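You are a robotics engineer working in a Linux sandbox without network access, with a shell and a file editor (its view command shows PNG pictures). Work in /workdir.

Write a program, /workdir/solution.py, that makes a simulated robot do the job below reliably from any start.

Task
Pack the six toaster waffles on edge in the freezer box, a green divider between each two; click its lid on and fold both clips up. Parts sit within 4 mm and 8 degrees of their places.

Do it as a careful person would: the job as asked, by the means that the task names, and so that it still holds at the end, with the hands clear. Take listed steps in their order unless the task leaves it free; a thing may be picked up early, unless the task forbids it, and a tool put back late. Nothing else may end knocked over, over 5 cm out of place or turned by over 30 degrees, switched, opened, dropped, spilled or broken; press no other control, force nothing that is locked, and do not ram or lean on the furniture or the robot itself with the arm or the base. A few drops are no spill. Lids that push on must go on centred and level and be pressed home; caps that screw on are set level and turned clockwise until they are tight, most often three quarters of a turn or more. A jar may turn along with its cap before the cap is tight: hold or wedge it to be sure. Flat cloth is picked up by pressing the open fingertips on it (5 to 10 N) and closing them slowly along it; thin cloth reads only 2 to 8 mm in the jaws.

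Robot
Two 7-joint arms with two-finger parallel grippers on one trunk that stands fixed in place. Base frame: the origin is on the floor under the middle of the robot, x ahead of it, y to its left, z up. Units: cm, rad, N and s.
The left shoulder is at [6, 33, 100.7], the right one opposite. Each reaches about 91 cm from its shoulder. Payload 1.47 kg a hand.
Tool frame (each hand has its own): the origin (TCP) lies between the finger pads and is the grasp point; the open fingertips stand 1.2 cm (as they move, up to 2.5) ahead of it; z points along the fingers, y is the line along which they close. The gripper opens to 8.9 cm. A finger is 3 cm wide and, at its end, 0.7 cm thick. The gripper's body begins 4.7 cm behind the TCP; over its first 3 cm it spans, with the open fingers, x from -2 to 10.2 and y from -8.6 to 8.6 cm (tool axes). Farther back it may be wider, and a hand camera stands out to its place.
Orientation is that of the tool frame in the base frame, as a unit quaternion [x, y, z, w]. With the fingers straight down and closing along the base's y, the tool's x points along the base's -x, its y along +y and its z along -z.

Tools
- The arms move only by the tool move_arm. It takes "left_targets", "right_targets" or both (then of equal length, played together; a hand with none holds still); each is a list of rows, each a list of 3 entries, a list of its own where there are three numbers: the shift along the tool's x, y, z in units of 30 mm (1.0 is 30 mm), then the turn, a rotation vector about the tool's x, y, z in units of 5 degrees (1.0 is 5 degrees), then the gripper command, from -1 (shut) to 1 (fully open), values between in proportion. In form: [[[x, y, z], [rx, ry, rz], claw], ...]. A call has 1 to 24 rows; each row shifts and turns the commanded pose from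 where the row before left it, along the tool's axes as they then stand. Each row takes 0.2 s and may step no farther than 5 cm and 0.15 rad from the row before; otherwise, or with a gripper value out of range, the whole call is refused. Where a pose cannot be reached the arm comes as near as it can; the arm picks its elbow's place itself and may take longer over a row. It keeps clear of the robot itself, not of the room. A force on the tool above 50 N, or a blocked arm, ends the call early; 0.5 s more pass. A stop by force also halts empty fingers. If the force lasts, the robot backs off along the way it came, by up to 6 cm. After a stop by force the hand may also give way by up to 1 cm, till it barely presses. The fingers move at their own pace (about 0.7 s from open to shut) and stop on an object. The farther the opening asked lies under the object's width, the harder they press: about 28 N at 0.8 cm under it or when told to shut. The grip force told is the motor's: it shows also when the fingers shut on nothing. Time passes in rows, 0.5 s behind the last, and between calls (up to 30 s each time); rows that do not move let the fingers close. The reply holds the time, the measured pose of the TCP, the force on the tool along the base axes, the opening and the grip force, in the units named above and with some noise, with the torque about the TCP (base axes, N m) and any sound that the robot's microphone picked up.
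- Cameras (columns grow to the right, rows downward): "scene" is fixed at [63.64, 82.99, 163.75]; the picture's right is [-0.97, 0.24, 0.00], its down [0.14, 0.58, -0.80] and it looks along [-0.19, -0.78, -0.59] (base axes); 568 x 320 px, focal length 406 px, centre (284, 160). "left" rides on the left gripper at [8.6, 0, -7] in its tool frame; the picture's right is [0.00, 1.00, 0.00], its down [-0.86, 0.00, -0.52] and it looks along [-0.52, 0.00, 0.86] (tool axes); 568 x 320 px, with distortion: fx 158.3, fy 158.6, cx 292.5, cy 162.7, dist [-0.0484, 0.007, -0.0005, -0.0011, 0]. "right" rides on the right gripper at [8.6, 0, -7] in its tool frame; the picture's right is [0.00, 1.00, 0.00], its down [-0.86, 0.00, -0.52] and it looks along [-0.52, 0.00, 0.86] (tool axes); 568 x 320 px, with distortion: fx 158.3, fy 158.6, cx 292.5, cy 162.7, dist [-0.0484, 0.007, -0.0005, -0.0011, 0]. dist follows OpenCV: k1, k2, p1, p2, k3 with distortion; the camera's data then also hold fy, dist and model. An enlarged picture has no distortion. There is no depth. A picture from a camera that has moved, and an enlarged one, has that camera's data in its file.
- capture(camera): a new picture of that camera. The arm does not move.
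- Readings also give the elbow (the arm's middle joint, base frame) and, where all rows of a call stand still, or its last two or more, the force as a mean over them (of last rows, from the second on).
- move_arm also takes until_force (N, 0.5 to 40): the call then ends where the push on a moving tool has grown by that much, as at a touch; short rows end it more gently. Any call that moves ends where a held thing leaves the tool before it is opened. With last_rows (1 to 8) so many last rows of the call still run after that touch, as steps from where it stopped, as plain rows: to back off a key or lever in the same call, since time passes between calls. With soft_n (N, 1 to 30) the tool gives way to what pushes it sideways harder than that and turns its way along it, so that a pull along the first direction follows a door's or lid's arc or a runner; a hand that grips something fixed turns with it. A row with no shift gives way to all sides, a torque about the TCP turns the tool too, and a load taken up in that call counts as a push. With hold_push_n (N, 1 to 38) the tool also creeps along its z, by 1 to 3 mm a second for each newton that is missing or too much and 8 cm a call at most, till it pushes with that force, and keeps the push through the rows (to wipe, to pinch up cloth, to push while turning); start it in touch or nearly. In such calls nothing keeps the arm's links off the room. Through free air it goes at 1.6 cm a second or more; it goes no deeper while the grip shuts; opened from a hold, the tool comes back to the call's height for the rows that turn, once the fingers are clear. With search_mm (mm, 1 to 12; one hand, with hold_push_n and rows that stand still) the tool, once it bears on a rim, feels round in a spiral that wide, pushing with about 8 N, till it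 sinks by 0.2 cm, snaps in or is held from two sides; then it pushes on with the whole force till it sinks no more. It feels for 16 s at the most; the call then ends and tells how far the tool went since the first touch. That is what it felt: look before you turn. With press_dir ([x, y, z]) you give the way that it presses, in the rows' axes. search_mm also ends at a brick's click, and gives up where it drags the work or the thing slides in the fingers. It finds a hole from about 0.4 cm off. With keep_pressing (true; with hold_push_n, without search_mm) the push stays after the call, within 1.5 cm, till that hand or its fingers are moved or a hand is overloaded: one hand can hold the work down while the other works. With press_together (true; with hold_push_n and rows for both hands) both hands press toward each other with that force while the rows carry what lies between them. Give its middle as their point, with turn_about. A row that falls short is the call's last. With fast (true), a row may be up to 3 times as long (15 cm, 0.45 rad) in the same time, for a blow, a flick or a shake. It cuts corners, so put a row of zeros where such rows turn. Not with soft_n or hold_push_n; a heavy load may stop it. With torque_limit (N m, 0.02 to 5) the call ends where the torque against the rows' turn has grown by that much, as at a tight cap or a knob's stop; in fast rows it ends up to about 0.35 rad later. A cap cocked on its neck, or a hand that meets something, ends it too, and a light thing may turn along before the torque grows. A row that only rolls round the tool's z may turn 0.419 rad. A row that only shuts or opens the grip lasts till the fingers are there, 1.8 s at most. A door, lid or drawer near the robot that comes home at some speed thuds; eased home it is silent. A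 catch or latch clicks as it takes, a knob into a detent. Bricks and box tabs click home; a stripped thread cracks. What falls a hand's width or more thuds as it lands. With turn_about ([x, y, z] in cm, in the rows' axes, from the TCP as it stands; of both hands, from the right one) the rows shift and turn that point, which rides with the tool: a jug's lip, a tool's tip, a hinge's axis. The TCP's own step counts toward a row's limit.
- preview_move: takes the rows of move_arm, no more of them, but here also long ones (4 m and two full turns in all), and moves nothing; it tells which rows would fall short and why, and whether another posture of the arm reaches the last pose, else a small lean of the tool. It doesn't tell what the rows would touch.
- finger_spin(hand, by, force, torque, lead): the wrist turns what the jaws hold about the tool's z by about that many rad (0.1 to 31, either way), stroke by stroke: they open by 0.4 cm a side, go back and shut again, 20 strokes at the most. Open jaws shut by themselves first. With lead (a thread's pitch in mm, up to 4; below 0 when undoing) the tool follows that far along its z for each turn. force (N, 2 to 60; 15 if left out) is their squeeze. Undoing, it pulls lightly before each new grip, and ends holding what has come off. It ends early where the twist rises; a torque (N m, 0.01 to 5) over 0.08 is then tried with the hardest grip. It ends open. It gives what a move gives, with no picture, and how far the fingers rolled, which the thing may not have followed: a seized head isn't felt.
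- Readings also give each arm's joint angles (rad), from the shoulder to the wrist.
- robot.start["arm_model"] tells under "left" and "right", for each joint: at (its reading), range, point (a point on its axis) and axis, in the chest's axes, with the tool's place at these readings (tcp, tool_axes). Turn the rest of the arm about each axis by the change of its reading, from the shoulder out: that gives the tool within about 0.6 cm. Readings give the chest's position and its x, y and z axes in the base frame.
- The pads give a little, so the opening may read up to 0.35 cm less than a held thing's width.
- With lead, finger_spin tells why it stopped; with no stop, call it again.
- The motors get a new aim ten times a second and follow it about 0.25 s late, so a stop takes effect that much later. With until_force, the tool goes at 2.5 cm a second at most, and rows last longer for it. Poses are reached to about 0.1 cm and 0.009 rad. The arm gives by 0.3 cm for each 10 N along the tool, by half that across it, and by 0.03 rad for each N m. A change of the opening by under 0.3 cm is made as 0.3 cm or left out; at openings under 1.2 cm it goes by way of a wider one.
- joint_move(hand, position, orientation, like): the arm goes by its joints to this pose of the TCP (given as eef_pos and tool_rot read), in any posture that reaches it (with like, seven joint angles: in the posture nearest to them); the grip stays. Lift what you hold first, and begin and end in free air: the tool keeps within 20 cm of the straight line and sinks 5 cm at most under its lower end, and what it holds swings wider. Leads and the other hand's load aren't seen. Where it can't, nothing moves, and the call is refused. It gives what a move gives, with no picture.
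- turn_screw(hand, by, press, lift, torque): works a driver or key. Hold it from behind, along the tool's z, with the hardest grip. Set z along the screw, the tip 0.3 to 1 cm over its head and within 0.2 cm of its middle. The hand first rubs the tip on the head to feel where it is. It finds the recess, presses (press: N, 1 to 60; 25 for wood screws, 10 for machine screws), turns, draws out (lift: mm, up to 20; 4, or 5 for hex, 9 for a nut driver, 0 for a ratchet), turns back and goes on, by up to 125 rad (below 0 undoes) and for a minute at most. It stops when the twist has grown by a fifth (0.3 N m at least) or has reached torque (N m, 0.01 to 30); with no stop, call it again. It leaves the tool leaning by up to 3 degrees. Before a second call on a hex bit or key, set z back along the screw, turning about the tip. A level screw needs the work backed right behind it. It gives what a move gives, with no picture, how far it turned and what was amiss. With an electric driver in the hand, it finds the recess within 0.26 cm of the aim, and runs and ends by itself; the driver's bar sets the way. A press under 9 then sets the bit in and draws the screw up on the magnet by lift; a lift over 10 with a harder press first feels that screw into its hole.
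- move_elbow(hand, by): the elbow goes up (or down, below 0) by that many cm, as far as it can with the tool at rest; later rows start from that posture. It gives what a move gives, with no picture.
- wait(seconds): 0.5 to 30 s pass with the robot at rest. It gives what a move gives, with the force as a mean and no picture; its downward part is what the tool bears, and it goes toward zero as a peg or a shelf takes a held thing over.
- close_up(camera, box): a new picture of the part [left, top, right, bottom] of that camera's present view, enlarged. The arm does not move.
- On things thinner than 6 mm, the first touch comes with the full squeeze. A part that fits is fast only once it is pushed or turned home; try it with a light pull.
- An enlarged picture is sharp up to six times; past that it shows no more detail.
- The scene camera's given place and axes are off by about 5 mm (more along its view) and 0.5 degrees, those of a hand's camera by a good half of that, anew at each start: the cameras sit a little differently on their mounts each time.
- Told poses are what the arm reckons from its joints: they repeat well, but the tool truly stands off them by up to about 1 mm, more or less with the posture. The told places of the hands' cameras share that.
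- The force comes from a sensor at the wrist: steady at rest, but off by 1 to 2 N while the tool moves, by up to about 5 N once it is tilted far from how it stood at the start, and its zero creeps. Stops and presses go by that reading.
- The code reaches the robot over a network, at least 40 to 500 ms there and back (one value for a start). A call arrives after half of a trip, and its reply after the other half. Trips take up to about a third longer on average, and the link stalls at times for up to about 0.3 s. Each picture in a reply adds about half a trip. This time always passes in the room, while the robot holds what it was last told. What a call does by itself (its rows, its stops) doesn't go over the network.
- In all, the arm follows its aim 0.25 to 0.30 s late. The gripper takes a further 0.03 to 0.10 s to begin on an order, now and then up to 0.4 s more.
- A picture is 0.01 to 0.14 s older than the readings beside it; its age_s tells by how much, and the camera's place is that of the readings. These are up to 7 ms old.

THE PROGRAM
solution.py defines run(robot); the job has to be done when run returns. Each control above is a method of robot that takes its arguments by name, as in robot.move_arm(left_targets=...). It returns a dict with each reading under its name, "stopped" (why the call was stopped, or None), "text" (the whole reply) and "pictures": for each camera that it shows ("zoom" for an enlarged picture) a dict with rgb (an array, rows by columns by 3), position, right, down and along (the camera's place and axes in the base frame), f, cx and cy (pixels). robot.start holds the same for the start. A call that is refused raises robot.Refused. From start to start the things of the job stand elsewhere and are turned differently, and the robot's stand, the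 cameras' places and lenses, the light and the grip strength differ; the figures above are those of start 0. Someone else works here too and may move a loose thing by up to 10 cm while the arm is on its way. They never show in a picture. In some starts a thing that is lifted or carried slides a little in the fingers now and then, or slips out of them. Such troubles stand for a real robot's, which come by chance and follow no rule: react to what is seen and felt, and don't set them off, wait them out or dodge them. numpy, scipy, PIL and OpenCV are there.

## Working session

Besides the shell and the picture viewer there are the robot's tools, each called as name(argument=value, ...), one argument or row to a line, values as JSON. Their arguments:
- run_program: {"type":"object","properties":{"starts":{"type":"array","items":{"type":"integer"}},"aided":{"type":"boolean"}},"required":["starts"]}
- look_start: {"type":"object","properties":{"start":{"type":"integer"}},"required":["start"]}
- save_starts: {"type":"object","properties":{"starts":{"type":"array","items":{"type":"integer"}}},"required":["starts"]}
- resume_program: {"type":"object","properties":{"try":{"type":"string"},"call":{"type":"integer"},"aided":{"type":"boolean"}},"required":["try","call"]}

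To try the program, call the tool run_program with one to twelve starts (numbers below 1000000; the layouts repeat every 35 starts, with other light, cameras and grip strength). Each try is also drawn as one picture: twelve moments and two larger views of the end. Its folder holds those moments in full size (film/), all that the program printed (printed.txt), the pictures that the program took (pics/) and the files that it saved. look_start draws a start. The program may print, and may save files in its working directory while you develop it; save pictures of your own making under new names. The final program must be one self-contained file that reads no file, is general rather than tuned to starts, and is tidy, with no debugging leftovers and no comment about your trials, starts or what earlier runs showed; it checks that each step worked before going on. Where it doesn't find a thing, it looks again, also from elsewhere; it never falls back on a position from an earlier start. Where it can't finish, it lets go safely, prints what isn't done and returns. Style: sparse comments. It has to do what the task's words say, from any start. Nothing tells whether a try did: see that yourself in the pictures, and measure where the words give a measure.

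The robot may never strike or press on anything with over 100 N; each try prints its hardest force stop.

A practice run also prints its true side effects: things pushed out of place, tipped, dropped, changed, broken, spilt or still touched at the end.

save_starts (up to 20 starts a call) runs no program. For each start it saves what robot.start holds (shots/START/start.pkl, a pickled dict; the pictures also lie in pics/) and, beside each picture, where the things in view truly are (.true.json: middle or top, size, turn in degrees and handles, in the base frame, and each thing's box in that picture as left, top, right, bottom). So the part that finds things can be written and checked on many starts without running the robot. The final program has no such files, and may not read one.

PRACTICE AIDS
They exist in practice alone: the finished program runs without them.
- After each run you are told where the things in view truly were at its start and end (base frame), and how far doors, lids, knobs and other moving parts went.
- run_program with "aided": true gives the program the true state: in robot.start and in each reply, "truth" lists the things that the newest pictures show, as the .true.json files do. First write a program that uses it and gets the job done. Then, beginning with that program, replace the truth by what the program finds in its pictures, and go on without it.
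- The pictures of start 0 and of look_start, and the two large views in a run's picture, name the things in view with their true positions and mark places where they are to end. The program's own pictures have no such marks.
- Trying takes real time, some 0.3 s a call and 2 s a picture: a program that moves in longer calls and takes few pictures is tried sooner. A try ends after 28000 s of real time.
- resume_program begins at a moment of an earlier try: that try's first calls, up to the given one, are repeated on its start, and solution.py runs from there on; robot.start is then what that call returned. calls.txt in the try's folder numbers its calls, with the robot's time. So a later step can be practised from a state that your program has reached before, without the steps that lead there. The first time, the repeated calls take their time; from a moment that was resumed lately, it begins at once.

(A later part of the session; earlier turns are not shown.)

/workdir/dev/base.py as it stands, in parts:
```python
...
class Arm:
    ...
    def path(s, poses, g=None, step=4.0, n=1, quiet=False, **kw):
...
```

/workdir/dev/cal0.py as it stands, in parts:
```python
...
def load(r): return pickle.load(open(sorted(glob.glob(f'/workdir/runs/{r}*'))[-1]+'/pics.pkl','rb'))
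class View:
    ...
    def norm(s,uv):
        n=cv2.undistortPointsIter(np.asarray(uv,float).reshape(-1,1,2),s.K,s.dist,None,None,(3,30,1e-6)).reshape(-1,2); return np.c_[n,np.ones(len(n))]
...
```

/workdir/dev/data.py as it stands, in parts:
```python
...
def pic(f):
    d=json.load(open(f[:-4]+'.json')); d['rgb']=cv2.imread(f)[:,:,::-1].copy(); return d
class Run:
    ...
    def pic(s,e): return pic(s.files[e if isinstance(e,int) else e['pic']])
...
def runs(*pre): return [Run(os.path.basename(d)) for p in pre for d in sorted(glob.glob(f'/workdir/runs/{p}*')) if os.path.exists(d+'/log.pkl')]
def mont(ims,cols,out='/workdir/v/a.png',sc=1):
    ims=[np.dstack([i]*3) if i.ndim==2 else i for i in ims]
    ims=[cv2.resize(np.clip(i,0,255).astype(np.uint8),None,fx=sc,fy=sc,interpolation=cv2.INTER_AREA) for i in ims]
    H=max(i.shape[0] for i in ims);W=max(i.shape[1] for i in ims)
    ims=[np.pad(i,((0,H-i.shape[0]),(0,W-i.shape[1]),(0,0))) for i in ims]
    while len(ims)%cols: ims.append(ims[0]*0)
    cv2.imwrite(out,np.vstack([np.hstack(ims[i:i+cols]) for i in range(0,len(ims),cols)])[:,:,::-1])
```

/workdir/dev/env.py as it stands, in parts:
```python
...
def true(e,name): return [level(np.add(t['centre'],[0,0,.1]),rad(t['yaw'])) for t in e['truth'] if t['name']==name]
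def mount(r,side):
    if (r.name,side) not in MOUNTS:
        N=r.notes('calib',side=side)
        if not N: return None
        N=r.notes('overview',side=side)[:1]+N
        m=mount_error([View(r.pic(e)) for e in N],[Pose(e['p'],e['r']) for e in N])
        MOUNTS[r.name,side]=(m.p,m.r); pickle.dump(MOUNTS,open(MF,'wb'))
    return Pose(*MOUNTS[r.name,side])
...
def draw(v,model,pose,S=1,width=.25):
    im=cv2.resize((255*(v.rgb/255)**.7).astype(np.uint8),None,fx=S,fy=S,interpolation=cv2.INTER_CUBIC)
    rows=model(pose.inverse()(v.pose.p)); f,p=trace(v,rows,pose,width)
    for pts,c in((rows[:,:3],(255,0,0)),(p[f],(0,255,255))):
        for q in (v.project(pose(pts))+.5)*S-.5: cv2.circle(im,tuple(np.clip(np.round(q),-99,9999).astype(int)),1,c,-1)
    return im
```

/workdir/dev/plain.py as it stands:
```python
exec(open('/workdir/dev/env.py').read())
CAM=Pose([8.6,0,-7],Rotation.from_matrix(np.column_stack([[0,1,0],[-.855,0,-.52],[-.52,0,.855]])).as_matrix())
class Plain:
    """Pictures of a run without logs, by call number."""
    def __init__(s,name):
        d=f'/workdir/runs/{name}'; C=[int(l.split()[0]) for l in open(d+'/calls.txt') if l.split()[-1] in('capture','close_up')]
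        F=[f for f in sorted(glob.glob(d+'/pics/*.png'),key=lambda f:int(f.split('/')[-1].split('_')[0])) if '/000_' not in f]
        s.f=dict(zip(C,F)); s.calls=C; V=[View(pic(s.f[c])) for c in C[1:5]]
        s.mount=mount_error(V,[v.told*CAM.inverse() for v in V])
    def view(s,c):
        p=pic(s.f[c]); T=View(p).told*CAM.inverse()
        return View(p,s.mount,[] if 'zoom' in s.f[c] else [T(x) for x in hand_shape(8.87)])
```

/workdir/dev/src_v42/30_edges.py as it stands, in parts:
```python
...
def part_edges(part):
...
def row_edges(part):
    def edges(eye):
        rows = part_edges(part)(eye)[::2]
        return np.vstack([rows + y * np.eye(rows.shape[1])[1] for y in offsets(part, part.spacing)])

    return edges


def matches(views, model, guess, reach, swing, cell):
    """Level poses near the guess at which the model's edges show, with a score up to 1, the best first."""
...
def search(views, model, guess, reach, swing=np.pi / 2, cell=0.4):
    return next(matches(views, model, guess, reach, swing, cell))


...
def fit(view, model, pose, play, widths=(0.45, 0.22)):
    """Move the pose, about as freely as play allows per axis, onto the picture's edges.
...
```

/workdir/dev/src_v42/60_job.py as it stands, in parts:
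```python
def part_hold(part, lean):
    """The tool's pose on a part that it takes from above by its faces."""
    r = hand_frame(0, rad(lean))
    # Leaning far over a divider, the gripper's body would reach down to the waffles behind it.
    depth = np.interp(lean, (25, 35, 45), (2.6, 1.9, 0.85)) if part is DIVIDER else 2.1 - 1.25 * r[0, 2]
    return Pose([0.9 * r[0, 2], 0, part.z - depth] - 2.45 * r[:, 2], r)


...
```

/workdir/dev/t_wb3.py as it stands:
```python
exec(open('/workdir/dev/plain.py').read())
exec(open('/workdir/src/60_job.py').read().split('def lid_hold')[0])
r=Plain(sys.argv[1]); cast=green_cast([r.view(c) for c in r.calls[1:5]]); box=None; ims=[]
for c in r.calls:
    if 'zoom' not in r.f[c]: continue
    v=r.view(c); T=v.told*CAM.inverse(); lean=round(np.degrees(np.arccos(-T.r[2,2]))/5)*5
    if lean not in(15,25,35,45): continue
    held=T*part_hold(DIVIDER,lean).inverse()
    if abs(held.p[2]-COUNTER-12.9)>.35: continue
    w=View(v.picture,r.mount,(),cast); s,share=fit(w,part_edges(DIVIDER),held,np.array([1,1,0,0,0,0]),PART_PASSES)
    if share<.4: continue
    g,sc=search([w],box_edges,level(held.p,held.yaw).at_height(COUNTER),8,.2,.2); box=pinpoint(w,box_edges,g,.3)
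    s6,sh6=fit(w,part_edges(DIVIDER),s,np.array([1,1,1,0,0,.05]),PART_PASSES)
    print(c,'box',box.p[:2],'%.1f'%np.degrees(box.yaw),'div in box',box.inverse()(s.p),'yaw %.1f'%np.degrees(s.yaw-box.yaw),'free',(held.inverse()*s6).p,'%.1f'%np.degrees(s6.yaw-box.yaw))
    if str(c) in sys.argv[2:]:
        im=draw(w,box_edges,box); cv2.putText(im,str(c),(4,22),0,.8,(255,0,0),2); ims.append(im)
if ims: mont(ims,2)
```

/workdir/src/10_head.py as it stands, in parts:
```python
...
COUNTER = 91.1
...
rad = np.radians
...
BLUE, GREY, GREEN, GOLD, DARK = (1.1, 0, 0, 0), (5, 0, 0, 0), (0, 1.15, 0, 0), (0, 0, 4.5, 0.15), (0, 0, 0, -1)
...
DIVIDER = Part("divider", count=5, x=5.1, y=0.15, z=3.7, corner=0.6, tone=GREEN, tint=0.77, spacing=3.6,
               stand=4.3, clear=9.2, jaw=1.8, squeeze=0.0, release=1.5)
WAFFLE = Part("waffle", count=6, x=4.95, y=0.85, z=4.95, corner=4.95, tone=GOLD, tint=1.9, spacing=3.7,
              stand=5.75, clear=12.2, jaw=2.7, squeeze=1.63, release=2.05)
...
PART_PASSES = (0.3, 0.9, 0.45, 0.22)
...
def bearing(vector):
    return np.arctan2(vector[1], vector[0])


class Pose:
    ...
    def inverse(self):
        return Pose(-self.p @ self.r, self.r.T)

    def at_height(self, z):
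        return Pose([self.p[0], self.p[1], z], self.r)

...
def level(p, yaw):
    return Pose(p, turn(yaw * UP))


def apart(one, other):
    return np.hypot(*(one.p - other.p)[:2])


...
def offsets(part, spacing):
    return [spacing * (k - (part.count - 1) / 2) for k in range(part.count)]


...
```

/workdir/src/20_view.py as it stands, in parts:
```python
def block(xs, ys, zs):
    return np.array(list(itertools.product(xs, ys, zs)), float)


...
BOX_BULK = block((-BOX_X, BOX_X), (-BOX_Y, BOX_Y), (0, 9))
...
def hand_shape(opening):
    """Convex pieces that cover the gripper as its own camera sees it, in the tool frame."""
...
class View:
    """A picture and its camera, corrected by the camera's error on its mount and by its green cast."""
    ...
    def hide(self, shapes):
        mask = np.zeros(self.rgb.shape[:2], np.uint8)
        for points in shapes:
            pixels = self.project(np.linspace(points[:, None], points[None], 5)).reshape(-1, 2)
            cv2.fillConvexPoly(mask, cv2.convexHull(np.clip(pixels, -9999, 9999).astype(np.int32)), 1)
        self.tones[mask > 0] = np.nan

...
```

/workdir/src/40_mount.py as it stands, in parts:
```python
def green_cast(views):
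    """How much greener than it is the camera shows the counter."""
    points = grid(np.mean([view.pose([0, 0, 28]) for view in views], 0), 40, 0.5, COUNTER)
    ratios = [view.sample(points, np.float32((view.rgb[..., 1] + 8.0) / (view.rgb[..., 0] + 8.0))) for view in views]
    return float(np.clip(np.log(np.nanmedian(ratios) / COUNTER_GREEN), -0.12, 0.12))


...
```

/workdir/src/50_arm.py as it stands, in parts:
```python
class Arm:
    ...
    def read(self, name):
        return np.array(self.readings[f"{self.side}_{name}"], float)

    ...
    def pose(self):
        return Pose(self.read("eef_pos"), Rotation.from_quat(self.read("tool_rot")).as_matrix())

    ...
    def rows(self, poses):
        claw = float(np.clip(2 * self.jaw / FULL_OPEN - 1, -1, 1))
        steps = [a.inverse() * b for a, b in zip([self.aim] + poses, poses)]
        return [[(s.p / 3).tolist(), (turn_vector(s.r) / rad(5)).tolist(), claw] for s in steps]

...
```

View /workdir/v/a.png

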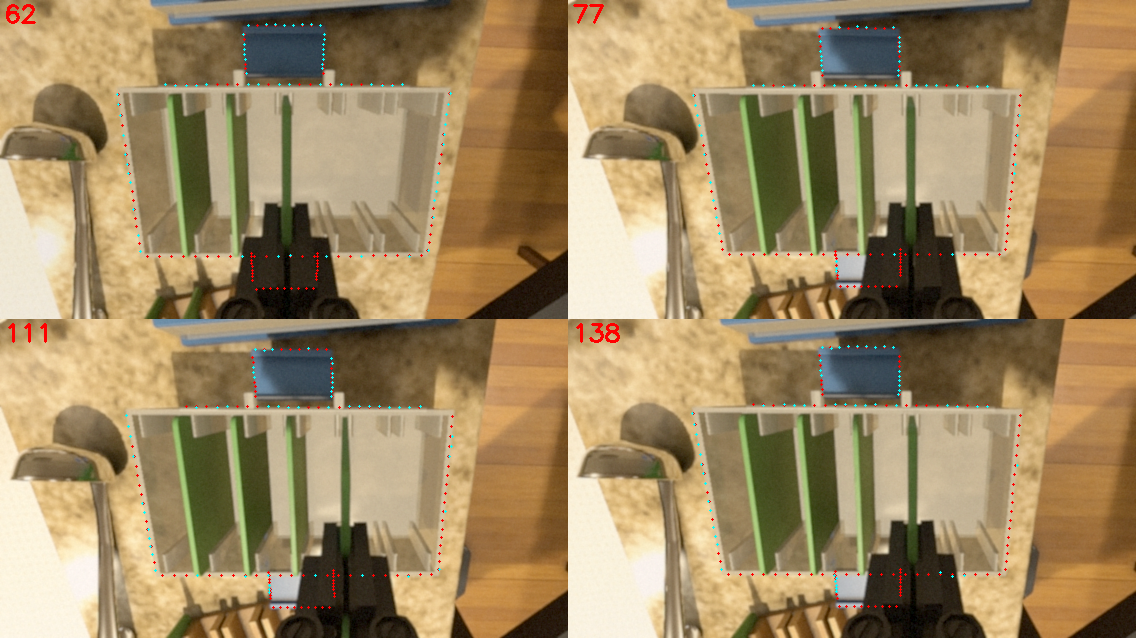

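```bash
cd /workdir && rm -f v/a.png; python dev/t_wb3.py 034_start3054 160 222 345 83 | cut -c1-75;  sed -n '160,204p' runs/034_start3054/calls.txt | awk '{printf "%s:%s:%s  ", $1,$2,substr($NF,1,2)} END{print ""}'
```

```text
38 box [ 63.02 -23.15] -61.0 div in box [ 0.01  6.35 13.06] yaw 0.0 free [ 
53 box [ 63.07 -23.12] -61.1 div in box [ 0.23  3.03 13.02] yaw 0.3 free [0
68 box [ 63.16 -23.05] -61.3 div in box [ 0.12 -0.13 13.  ] yaw -0.1 free [
83 box [ 63.16 -22.99] -61.2 div in box [ 0.24 -3.11 13.  ] yaw 0.1 free [ 
98 box [ 63.21 -22.97] -61.2 div in box [ 0.14 -6.32 12.9 ] yaw 0.0 free [ 
103 box [ 62.91 -22.72] -63.1 div in box [ 0.15 -6.13 12.92] yaw 2.0 free [
110 box [ 62.93 -22.73] -63.3 div in box [-0.48 -6.16 12.98] yaw -0.1 free 
117 box [ 62.95 -22.73] -63.2 div in box [-0.85 -6.2  12.98] yaw 0.2 free [
124 box [ 62.93 -22.73] -63.1 div in box [-1.06 -6.29 12.98] yaw 0.1 free [
131 box [ 62.91 -22.71] -63.3 div in box [-1.06 -6.22 12.96] yaw 0.2 free [
138 box [ 62.9 -22.7] -63.2 div in box [-1.2  -6.26 12.99] yaw 0.1 free [ 0
160 box [ 62.94 -22.68] -63.2 div in box [ 0.12 -6.31 13.13] yaw -0.1 free 
165 box [ 62.71 -22.44] -64.8 div in box [ 0.13 -6.17 13.01] yaw 1.6 free [
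172 box [ 62.72 -22.5 ] -64.7 div in box [-0.52 -6.3  13.04] yaw 0.3 free [
179 box [ 62.71 -22.53] -64.7 div in box [-0.95 -6.18 13.05] yaw 0.2 free [
186 box [ 62.7  -22.51] -64.7 div in box [-1.   -6.19 13.01] yaw 0.1 free [
193 box [ 62.71 -22.45] -64.9 div in box [-1.08 -6.24 13.09] yaw 0.1 free [
200 box [ 62.71 -22.45] -64.8 div in box [-1.1  -6.28 13.01] yaw 0.1 free [
222 box [ 62.71 -22.44] -64.9 div in box [ 0.16 -6.28 13.12] yaw 0.5 free [
227 box [ 62.47 -22.19] -66.7 div in box [ 0.24 -6.13 13.  ] yaw 2.1 free [
234 box [ 62.47 -22.22] -66.7 div in box [-0.55 -6.2  13.04] yaw 0.0 free [
241 box [ 62.51 -22.14] -66.8 div in box [-0.82 -6.22 13.04] yaw 0.2 free [
248 box [ 62.52 -22.18] -66.8 div in box [-1.05 -6.24 13.06] yaw 0.1 free [
255 box [ 62.5  -22.18] -66.7 div in box [-1.05 -6.17 13.03] yaw -0.0 free 
262 box [ 62.51 -22.18] -66.8 div in box [-1.12 -6.28 13.05] yaw 0.0 free [
284 box [ 62.51 -22.15] -66.9 div in box [ 0.15 -6.25 12.97] yaw 0.2 free [
289 box [ 62.29 -21.85] -68.6 div in box [ 0.25 -6.09 13.05] yaw 2.0 free [
296 box [ 62.29 -21.87] -68.7 div in box [-0.32 -6.19 12.93] yaw 0.4 free [
302 box [ 62.12 -21.84] -68.4 div in box [-0.57 -6.05 12.93] yaw -0.4 free 
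309 box [ 62.13 -21.85] -68.5 div in box [-0.81 -6.31 12.98] yaw -0.1 free 
316 box [ 62.07 -21.81] -68.7 div in box [-1.08 -6.18 12.97] yaw 0.2 free [
323 box [ 62.08 -21.79] -68.7 div in box [-1.14 -6.24 12.98] yaw 0.2 free [
345 box [ 62.1  -21.79] -68.8 div in box [ 0.16 -6.36 13.1 ] yaw 0.5 free [
160:250.1:cl  161:251.2:mo  162:254.1:mo  163:257.1:mo  164:258.1:mo  165:258.2:cl  166:259.4:mo  167:262.4:mo  168:263.3:mo  169:266.8:mo  170:267.8:mo  171:268.9:mo  172:269.0:cl  173:270.0:mo  174:272.8:mo  175:273.7:mo  176:276.9:mo  177:278.0:mo  178:279.1:mo  179:279.2:cl  180:280.3:mo  181:283.1:mo  182:284.0:mo  183:287.3:mo  184:288.4:mo  185:289.4:mo  186:289.5:cl  187:290.5:mo  188:293.5:mo  189:294.4:mo  190:297.6:mo  191:298.7:mo  192:299.8:mo  193:299.9:cl  194:300.9:mo  195:303.7:mo  196:304.6:mo  197:307.8:mo  198:308.9:mo  199:310.0:mo  200:310.1:cl  201:311.2:mo  202:314.0:mo  203:314.9:mo  204:318.2:mo  
```

View /workdir/v/a.png

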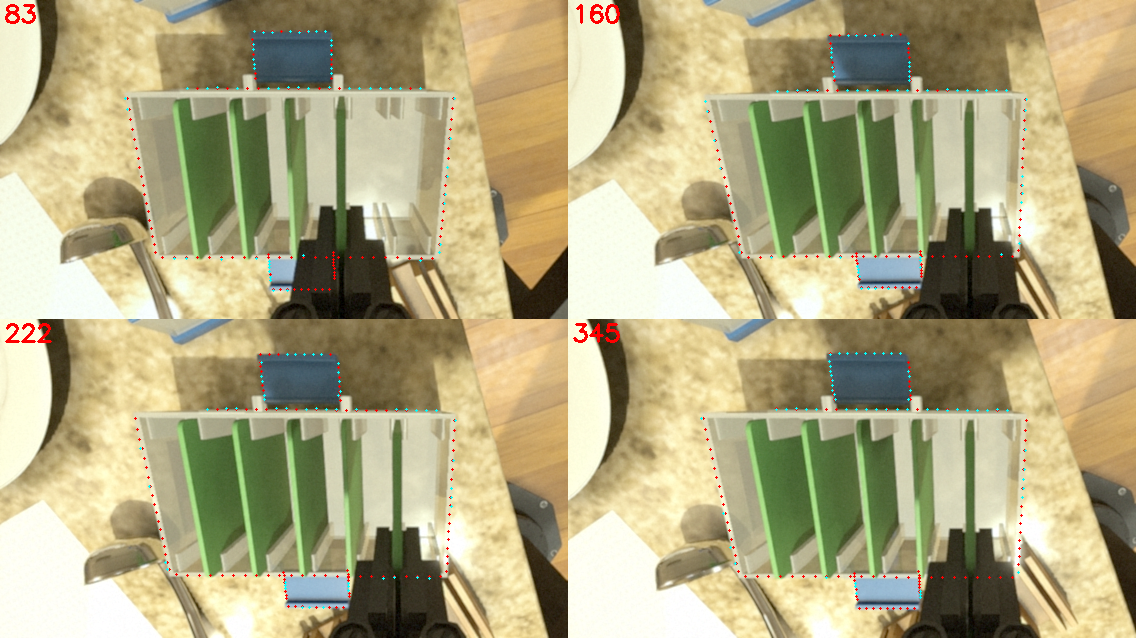

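```bash
cd /workdir && cat > dev/t_wb4.py <<'E'
exec(open('/workdir/dev/plain.py').read())
exec(open('/workdir/src/60_job.py').read().split('def lid_hold')[0])
from multiprocessing import Pool
cv2.setNumThreads(1)
def one(name):
    r=Plain(name); cast=green_cast([r.view(c) for c in r.calls[1:5]]); bad=[[],[]]; n=0
    for c in r.calls:
        if 'zoom' not in r.f[c]: continue
        v=r.view(c); T=v.told*CAM.inverse(); lean=round(np.degrees(np.arccos(-T.r[2,2]))/5)*5
        if lean not in(15,25,35,45): continue
        held=T*part_hold(DIVIDER,lean).inverse()
        if abs(held.p[2]-COUNTER-12.9)>.35: continue
        o=[]
        for k in(0,cast):
            w=View(v.picture,r.mount,(),k)
            F=[fit(w,part_edges(DIVIDER),held*Pose([x,y,0]),np.array([1,1,0,0,0,0]),PART_PASSES) for x,y in((0,0),(.2,.05),(.4,-.05),(-.3,0))]
            o.append([((held.inverse()*s).p[0],sh) for s,sh in F])
        o=np.array(o)
        if o[1,0,1]<.4: continue
        n+=4; ref=np.median(o[1,:,0])
        for j in(0,1): bad[j]+=[c]*int((abs(o[j,:,0]-ref)>.15).sum())
    return name[-4:],round(cast,2),n,len(bad[0]),bad[1]
if __name__=='__main__':
    with Pool(2) as p: R=p.map(one,[os.path.basename(d) for k in sys.argv[1:] for d in sorted(glob.glob(f'/workdir/runs/{k}*'))],1)
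    for x in R:
        if x[3] or x[4]: print(*x)
    print(sum(x[2] for x in R),sum(x[3] for x in R),sum(len(x[4]) for x in R))
E
python dev/t_wb4.py 027 030 034
cat > dev/t_wb5.py <<'E'
# row searches on every three successive whole pictures
exec(open('/workdir/dev/plain.py').read())
r=Plain(sys.argv[1]); cast=green_cast([r.view(c) for c in r.calls[1:5]])
C=[c for c in r.calls if int(sys.argv[2])<=c<=int(sys.argv[3]) and 'zoom' not in r.f[c]]
for i in range(0,len(C)-2,3):
    o=[]
    for k in(0,cast):
        V=[r.view(c) for c in C[i:i+3]]; V=[View(v.picture,r.mount,[(v.told*CAM.inverse())(x) for x in hand_shape(8.87)],k) for v in V]
        a,b=V[0].pose([0,0,29]),V[2].pose([0,0,29]); spot=level((a+b)/2,bearing(b-a)-np.pi/2).at_height(COUNTER+WAFFLE.stand)
        M=row_edges(WAFFLE); f,s=search(V,M,search(V,M,spot,24)[0],8,.12,.2); o.append(f'{f.p[:2]} {np.degrees(f.yaw):.0f} {s:.2f}')
    print(C[i],*o,sep=' | ')
E
python dev/t_wb5.py 034_start3054 354 438
```

```text
3023 -0.02 52 2 [143]
3029 0.06 20 1 []
3036 0.09 20 4 []
3041 0.04 20 1 []
3047 0.09 132 34 []
3049 0.05 20 1 []
3054 0.07 132 14 [110, 227]
3055 0.04 20 3 []
992 60 3
355 | [40.6   1.08] -42 0.33 | [40.6   1.08] -43 0.38
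361 | [41.05  1.81] -41 0.36 | [41.25  1.81] -41 0.39
367 | [41.12  1.85] -40 0.36 | [41.12  1.85] -40 0.39
373 | [40.59  0.92] -42 0.32 | [40.59  0.92] -42 0.33
379 | [40.58  1.05] -43 0.36 | [40.58  1.05] -43 0.40
385 | [40.65  1.17] -42 0.32 | [40.65  1.17] -42 0.39
391 | [39.18  1.62] -42 0.22 | [40.18  1.62] -36 0.27
397 | [40.56  1.23] -42 0.33 | [40.56  1.23] -42 0.38
403 | [41.05  1.94] -41 0.35 | [41.25  1.74] -41 0.39
409 | [39.45  0.38] -42 0.32 | [40.45  1.18] -41 0.32
415 | [40.56  1.19] -42 0.34 | [40.56  1.19] -42 0.39
421 | [41.16  1.77] -41 0.35 | [40.56  1.17] -42 0.39
427 | [41.24  0.44] -40 0.35 | [41.24  0.44] -40 0.33
433 | [41.15  1.81] -41 0.38 | [41.15  1.81] -41 0.42
```

```bash
cd /workdir; rm -f v/a.png; python - <<'E'
exec(open('/workdir/dev/plain.py').read())
r=Plain('034_start3054'); cast=green_cast([r.view(c) for c in r.calls[1:5]])
ims=[]
for c in (361,363,365):
    v=r.view(c); w=View(v.picture,r.mount,(),cast)
    im=draw(w,row_edges(WAFFLE),level([41.1,1.8,COUNTER+WAFFLE.stand],rad(-41)),3)[150:750,520:1200]
    t=cv2.resize(np.clip(np.nan_to_num(w.tones@np.array(GOLD))*70,0,255).astype(np.uint8),None,fx=3,fy=3)[150:750,520:1200]
    ims+=[im,t]
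mont(ims[::2]+ims[1::2],3,sc=.7)
E
```

```text
(no output)
```

View /workdir/v/a.png

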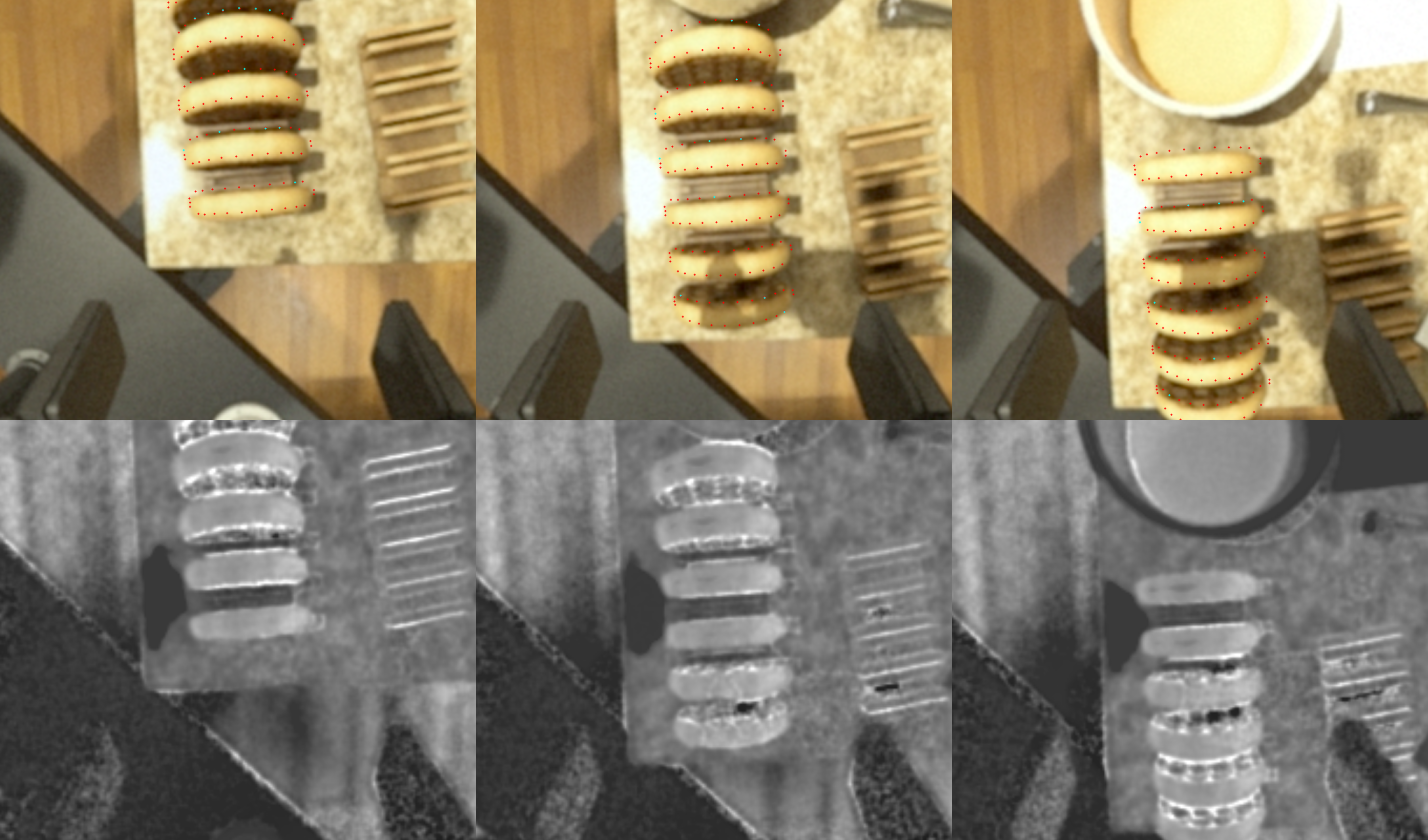

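```bash
cd /workdir && cat > dev/t_row0.py <<'E'
# collects the aligned survey triples of the waffle row and divider row of all whole runs
exec(open('/workdir/dev/plain.py').read())
from multiprocessing import Pool
cv2.setNumThreads(1)
def one(name):
    r=Plain(name); cast=green_cast([r.view(c) for c in r.calls[1:5]])
    G=[list(g) for z,g in itertools.groupby(r.calls,key=lambda c:'zoom' in r.f[c]) if not z]
    out=dict(name=name,mount=(r.mount.p,r.mount.r),cast=cast,divider=[r.f[c] for c in G[0][-3:]])
    for g in G[1:]:
        if len(g)<3: continue
        V=[View(v.picture,r.mount,[(v.told*CAM.inverse())(x) for x in hand_shape(8.87)],cast) for v in map(r.view,g[-3:])]
        a,b=V[0].pose([0,0,29]),V[2].pose([0,0,29]); spot=level((a+b)/2,bearing(b-a)-np.pi/2).at_height(COUNTER+WAFFLE.stand)
        f,s=search(V,row_edges(WAFFLE),spot,8,.4,.3)
        if s>.3: out['waffle']=[r.f[c] for c in g[-3:]]; break
    return out
if __name__=='__main__':
    with Pool(2) as p: R=p.map(one,[os.path.basename(d) for k in ('020','021','022','026','027','029','030','034') for d in sorted(glob.glob(f'/workdir/runs/{k}*'))],1)
    pickle.dump(R,open('/workdir/dev/rows.pkl','wb')); print(len(R),[r['name'] for r in R if 'waffle' not in r])
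E
time python dev/t_row0.py
cat > dev/t_row1.py <<'E'
exec(open('/workdir/dev/plain.py').read())
from multiprocessing import Pool
cv2.setNumThreads(1)
TONES=eval(sys.argv[1])
def one(r):
    out=[]
    for wb,tone in TONES:
        part=WAFFLE._replace(tone=tone); M=row_edges(part)
        V=[View(pic(f)) for f in r['waffle']]
        V=[View(v.picture,Pose(*r['mount']),[(v.told*CAM.inverse())(x) for x in hand_shape(8.87)],r['cast']*wb) for v in V]
        a,b=V[0].pose([0,0,29]),V[2].pose([0,0,29]); spot=level((a+b)/2,bearing(b-a)-np.pi/2).at_height(COUNTER+WAFFLE.stand)
        f,s=search(V,M,search(V,M,spot,24)[0],8,.12,.2)
        shifted=max(search(V,M,f*Pose([0,y,0]),1,.12,.2)[1] for y in(-3.7,3.7))
        singles=list(itertools.islice(matches(V,part_edges(part),f,21,.6,.2),9)); T=[f*Pose([0,y,0]) for y in offsets(part,3.7)]
        good=[q for p,q in singles if min(apart(p,t) for t in T)<1.5]; bad=[q for p,q in singles if min(apart(p,t) for t in T)>=1.5]
        for v in V: v.hide([f(block((-5,5),(-10.5,10.5),(-4,4)))])
        false=search(V,M,search(V,M,spot,24)[0],8,.12,.2)[1]
        out.append([s,s-shifted,false,len(good),min(good),min(good)-max(bad),*f.p[:2]])
    return out
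if __name__=='__main__':
    R=[r for r in pickle.load(open('/workdir/dev/rows.pkl','rb')) if 'waffle' in r][::-1][::int(os.environ.get('K',1))]
    with Pool(2) as p: A=np.array(p.map(one,R,1))
    for j,t in enumerate(TONES):
        a=A[:,j]; print(t,'\n true',np.sort(a[:,0])[:6],'med %.2f'%np.median(a[:,0]),[R[i]['name'][-4:] for i in np.argsort(a[:,0])[:3]],'\n over shifted',np.sort(a[:,1])[:6],'med %.2f'%np.median(a[:,1]),'\n false',np.sort(a[:,2])[-6:],
          '\n singles <6:',(a[:,3]<6).sum(),'min',np.sort(a[:,4])[:5],'over false',np.sort(a[:,5])[:6],(a[:,5]<0).sum(),'\n moved',np.sort(np.linalg.norm(a[:,6:]-A[:,0,6:],axis=1))[-3:])
E
time timeout 500 python dev/t_row1.py "[(0,GOLD),(1,GOLD)]"
```

```text
92 ['022_start2015', '022_start2016', '022_start2018', '026_start2103', '030_start3044']
(0, (0, 0, 4.5, 0.15)) 
 true [0.36 0.38 0.38 0.39 0.39 0.4 ] med 0.48 ['3023', '3054', '3053'] 
 over shifted [0.01 0.03 0.03 0.03 0.03 0.03] med 0.06 
 false [0.22 0.22 0.22 0.23 0.23 0.23] 
 singles <6: 3 min [0.33 0.36 0.36 0.37 0.37] over false [-0.15 -0.12 -0.1  -0.1  -0.09 -0.09] 45 
 moved [0. 0. 0.]
(1, (0, 0, 4.5, 0.15)) 
 true [0.34 0.38 0.39 0.4  0.41 0.41] med 0.48 ['3023', '3053', '3048'] 
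 over shifted [0.02 0.02 0.03 0.03 0.03 0.04] med 0.06 
 false [0.2  0.21 0.22 0.23 0.23 0.24] 
 singles <6: 2 min [0.34 0.35 0.36 0.37 0.37] over false [-0.15 -0.11 -0.1  -0.1  -0.09 -0.08] 45 
 moved [0.2  0.28 0.28]
real	1m30.356s
user	2m25.659s
sys	0m2.496s

real	2m25.224s
user	4m17.366s
sys	0m2.774s
```

```bash
cd /workdir; time timeout 560 python dev/t_row1.py "[(1,(0,0,4.5,.4)),(1,(0,0,4.5,.8)),(1,(0,0,3,.8))]"
```

```text
(1, (0, 0, 4.5, 0.4)) 
 true [0.39 0.44 0.44 0.45 0.45 0.45] med 0.53 ['3023', '3048', '3022'] 
 over shifted [0.02 0.02 0.03 0.04 0.04 0.04] med 0.07 
 false [0.2  0.21 0.21 0.22 0.23 0.24] 
 singles <6: 2 min [0.36 0.4  0.41 0.41 0.41] over false [-0.1  -0.08 -0.07 -0.06 -0.06 -0.05] 14 
 moved [0. 0. 0.]
(1, (0, 0, 4.5, 0.8)) 
 true [0.47 0.5  0.51 0.52 0.52 0.53] med 0.63 ['3023', '3022', '2132'] 
 over shifted [0.02 0.02 0.04 0.04 0.05 0.06] med 0.09 
 false [0.2  0.2  0.2  0.22 0.22 0.22] 
 singles <6: 0 min [0.44 0.47 0.5  0.5  0.5 ] over false [-0.01  0.02  0.02  0.03  0.03  0.05] 1 
 moved [0.72 0.72 3.54]
(1, (0, 0, 3, 0.8)) 
 true [0.39 0.44 0.45 0.46 0.46 0.46] med 0.56 ['3023', '3054', '3050'] 
 over shifted [0.02 0.03 0.03 0.04 0.04 0.05] med 0.08 
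 false [0.15 0.15 0.16 0.16 0.16 0.17] 
 singles <6: 1 min [0.34 0.4  0.4  0.41 0.41] over false [-0.11 -0.05 -0.01  0.    0.01  0.02] 3 
 moved [0.72 0.72 3.41]
real	3m54.219s
user	6m25.536s
sys	0m3.528s
```

```bash
cd /workdir
cat > dev/t_row2.py <<'E'
exec(open('/workdir/dev/plain.py').read())
from multiprocessing import Pool
cv2.setNumThreads(1)
def one(r):
    out=[]
    V=[View(pic(f)) for f in r['waffle']]
    V=[View(v.picture,Pose(*r['mount']),[(v.told*CAM.inverse())(x) for x in hand_shape(8.87)],r['cast']) for v in V]
    a,b=V[0].pose([0,0,29]),V[2].pose([0,0,29]); spot=level((a+b)/2,bearing(b-a)-np.pi/2).at_height(COUNTER+WAFFLE.stand)
    for w in (.15,.6,.8):
        M=row_edges(WAFFLE._replace(tone=(0,0,4.5,w))); f,s=search(V,M,search(V,M,spot,9,.4)[0],8,.12,.2); out.append([*f.p[:2],f.yaw,s])
    out=np.array(out)
    if np.ptp(out[:,:2],axis=0).max()>1.5:
        print(r['name'],out,spot.p); mont([draw(v,M,level([*o[:2],f.p[2]],o[2]),3)[150:800,520:1200] for o in out[::2] for v in V],3,sc=.6)
if __name__=='__main__':
    with Pool(2) as p: p.map(one,[r for r in pickle.load(open('/workdir/dev/rows.pkl','rb')) if 'waffle' in r],1)
E
rm -f v/a.png; python dev/t_row2.py
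cat > dev/t_row3.py <<'E'
# logged take_stock surveys for waffles
exec(open('/workdir/dev/env.py').read())
for r in runs('018','020','021','022','023','024','025','026','028','029'):
    L=open(r.dir+'/log.txt').read().split('\n'); E={e['pic']:e for e in r.log if 'stack' in e}
    for i,l in enumerate(L):
        if not l.startswith('# take_stock ( waffle'): continue
        K=[int(m.split()[-1]) for m in L[:i] if ' capture ' in m][-3:]
        cast=green_cast([view(r,e) for e in E.values() if 'calibrate' in e['stack'] and e['side']==E[K[0]]['side']])
        T=[t for t in max((true(E[k],'toaster waffle') for k in K),key=len)]; B=[b for k in E if k<=K[-1] for b in true(E[k],'freezer box')][-1].at_height(COUNTER)
        T=[t for t in T if apart(t,B)>9]
        V=[View(r.pic(E[k]),Pose(*E[k]['mount']),[B(BOX_BULK)]+[Pose(E[k]['p'],E[k]['r'])(s) for s in hand_shape(E[k]['opening'])],cast) for k in K]
        a,b=V[0].pose([0,0,29]),V[2].pose([0,0,29]); spot=level((a+b)/2,bearing(b-a)-np.pi/2).at_height(COUNTER+WAFFLE.stand); o=[]
        for w in(.15,.6,.8):
            S=list(itertools.islice(matches(V,part_edges(WAFFLE._replace(tone=(0,0,4.5,w))),spot,21,.6,.2),len(T)+5))
            g=[q for p,q in S if any(apart(p,t)<1.5 for t in T)]; f=[q for p,q in S if not any(apart(p,t)<1.5 for t in T)]
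            o.append(f'{len(g)} min {min(g or [0]):.2f} false {max(f):.2f}')
        print(r.name,len(T),*o,sep=' | ')
E
python dev/t_row3.py
```

```text
018_start148 | 6 | 0 min 0.00 false 0.38 | 1 min 0.27 false 0.39 | 1 min 0.28 false 0.41
018_start148 | 6 | 1 min 0.25 false 0.34 | 1 min 0.26 false 0.39 | 1 min 0.28 false 0.44
018_start148 | 6 | 1 min 0.31 false 0.34 | 1 min 0.28 false 0.37 | 1 min 0.27 false 0.41
020_start1074 | 2 | 2 min 0.46 false 0.48 | 2 min 0.55 false 0.48 | 2 min 0.59 false 0.49
020_start1074 | 2 | 2 min 0.40 false 0.33 | 2 min 0.54 false 0.39 | 2 min 0.60 false 0.41
020_start1074 | 1 | 1 min 0.48 false 0.48 | 1 min 0.60 false 0.48 | 1 min 0.64 false 0.48
020_start1074 | 1 | 1 min 0.43 false 0.31 | 1 min 0.53 false 0.35 | 1 min 0.59 false 0.38
020_start1074 | 0 | 0 min 0.00 false 0.48 | 0 min 0.00 false 0.48 | 0 min 0.00 false 0.48
021_start2004 | 6 | 5 min 0.41 false 0.45 | 5 min 0.52 false 0.46 | 5 min 0.58 false 0.47
021_start2004 | 6 | 5 min 0.51 false 0.28 | 5 min 0.64 false 0.32 | 5 min 0.69 false 0.32
021_start2004 | 5 | 4 min 0.43 false 0.47 | 4 min 0.54 false 0.48 | 4 min 0.59 false 0.48
021_start2004 | 5 | 4 min 0.49 false 0.29 | 4 min 0.64 false 0.30 | 4 min 0.70 false 0.35
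021_start2004 | 4 | 3 min 0.44 false 0.47 | 3 min 0.56 false 0.48 | 3 min 0.61 false 0.48
021_start2004 | 4 | 3 min 0.47 false 0.31 | 3 min 0.61 false 0.32 | 3 min 0.67 false 0.35
021_start2004 | 4 | 3 min 0.41 false 0.46 | 3 min 0.54 false 0.47 | 3 min 0.58 false 0.47
021_start2004 | 4 | 3 min 0.49 false 0.29 | 3 min 0.62 false 0.33 | 3 min 0.69 false 0.37
021_start2004 | 3 | 2 min 0.42 false 0.48 | 2 min 0.55 false 0.48 | 2 min 0.60 false 0.48
021_start2004 | 3 | 2 min 0.48 false 0.28 | 2 min 0.66 false 0.29 | 2 min 0.71 false 0.31
021_start2004 | 2 | 1 min 0.41 false 0.47 | 1 min 0.54 false 0.48 | 1 min 0.59 false 0.48
021_start2004 | 1 | 0 min 0.00 false 0.45 | 0 min 0.00 false 0.46 | 0 min 0.00 false 0.46
023_start2029 | 5 | 5 min 0.46 false 0.44 | 5 min 0.59 false 0.44 | 5 min 0.62 false 0.44
023_start2029 | 5 | 5 min 0.49 false 0.43 | 5 min 0.57 false 0.45 | 5 min 0.61 false 0.45
023_start2029 | 5 | 5 min 0.46 false 0.42 | 5 min 0.56 false 0.44 | 5 min 0.62 false 0.44
023_start2029 | 5 | 5 min 0.49 false 0.41 | 5 min 0.58 false 0.41 | 5 min 0.63 false 0.42
023_start2029 | 5 | 5 min 0.48 false 0.41 | 5 min 0.59 false 0.43 | 5 min 0.63 false 0.44
023_start2029 | 5 | 5 min 0.48 false 0.44 | 5 min 0.57 false 0.45 | 5 min 0.62 false 0.45
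023_start2029 | 5 | 5 min 0.46 false 0.44 | 5 min 0.58 false 0.45 | 5 min 0.62 false 0.46
023_start2029 | 5 | 5 min 0.48 false 0.44 | 5 min 0.58 false 0.46 | 5 min 0.62 false 0.46
023_start2029 | 5 | 5 min 0.46 false 0.44 | 5 min 0.56 false 0.46 | 5 min 0.62 false 0.46
023_start2029 | 5 | 5 min 0.48 false 0.43 | 5 min 0.58 false 0.43 | 5 min 0.64 false 0.43
023_start2029 | 5 | 5 min 0.47 false 0.43 | 5 min 0.57 false 0.45 | 5 min 0.62 false 0.45
023_start2029 | 5 | 5 min 0.47 false 0.42 | 5 min 0.58 false 0.43 | 5 min 0.63 false 0.43
023_start2030 | 5 | 5 min 0.45 false 0.47 | 5 min 0.51 false 0.48 | 5 min 0.55 false 0.49
023_start2030 | 5 | 5 min 0.38 false 0.29 | 5 min 0.51 false 0.29 | 5 min 0.58 false 0.30
023_start2031 | 2 | 2 min 0.35 false 0.37 | 2 min 0.41 false 0.37 | 2 min 0.44 false 0.38
023_start2031 | 1 | 1 min 0.36 false 0.36 | 1 min 0.36 false 0.36 | 1 min 0.39 false 0.36
026_start2111 | 3 | 3 min 0.47 false 0.47 | 3 min 0.57 false 0.48 | 3 min 0.61 false 0.48
026_start2111 | 1 | 1 min 0.42 false 0.49 | 1 min 0.53 false 0.49 | 1 min 0.57 false 0.49
029_start2132 | 2 | 2 min 0.39 false 0.40 | 2 min 0.47 false 0.45 | 2 min 0.50 false 0.47
029_start2143 | 4 | 4 min 0.45 false 0.46 | 4 min 0.57 false 0.46 | 4 min 0.65 false 0.46
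029_start2143 | 1 | 1 min 0.46 false 0.45 | 1 min 0.53 false 0.45 | 1 min 0.57 false 0.45
```

View /workdir/v/a.png

```text
The path /workdir/v/a.png does not exist. Please provide a valid path.
```

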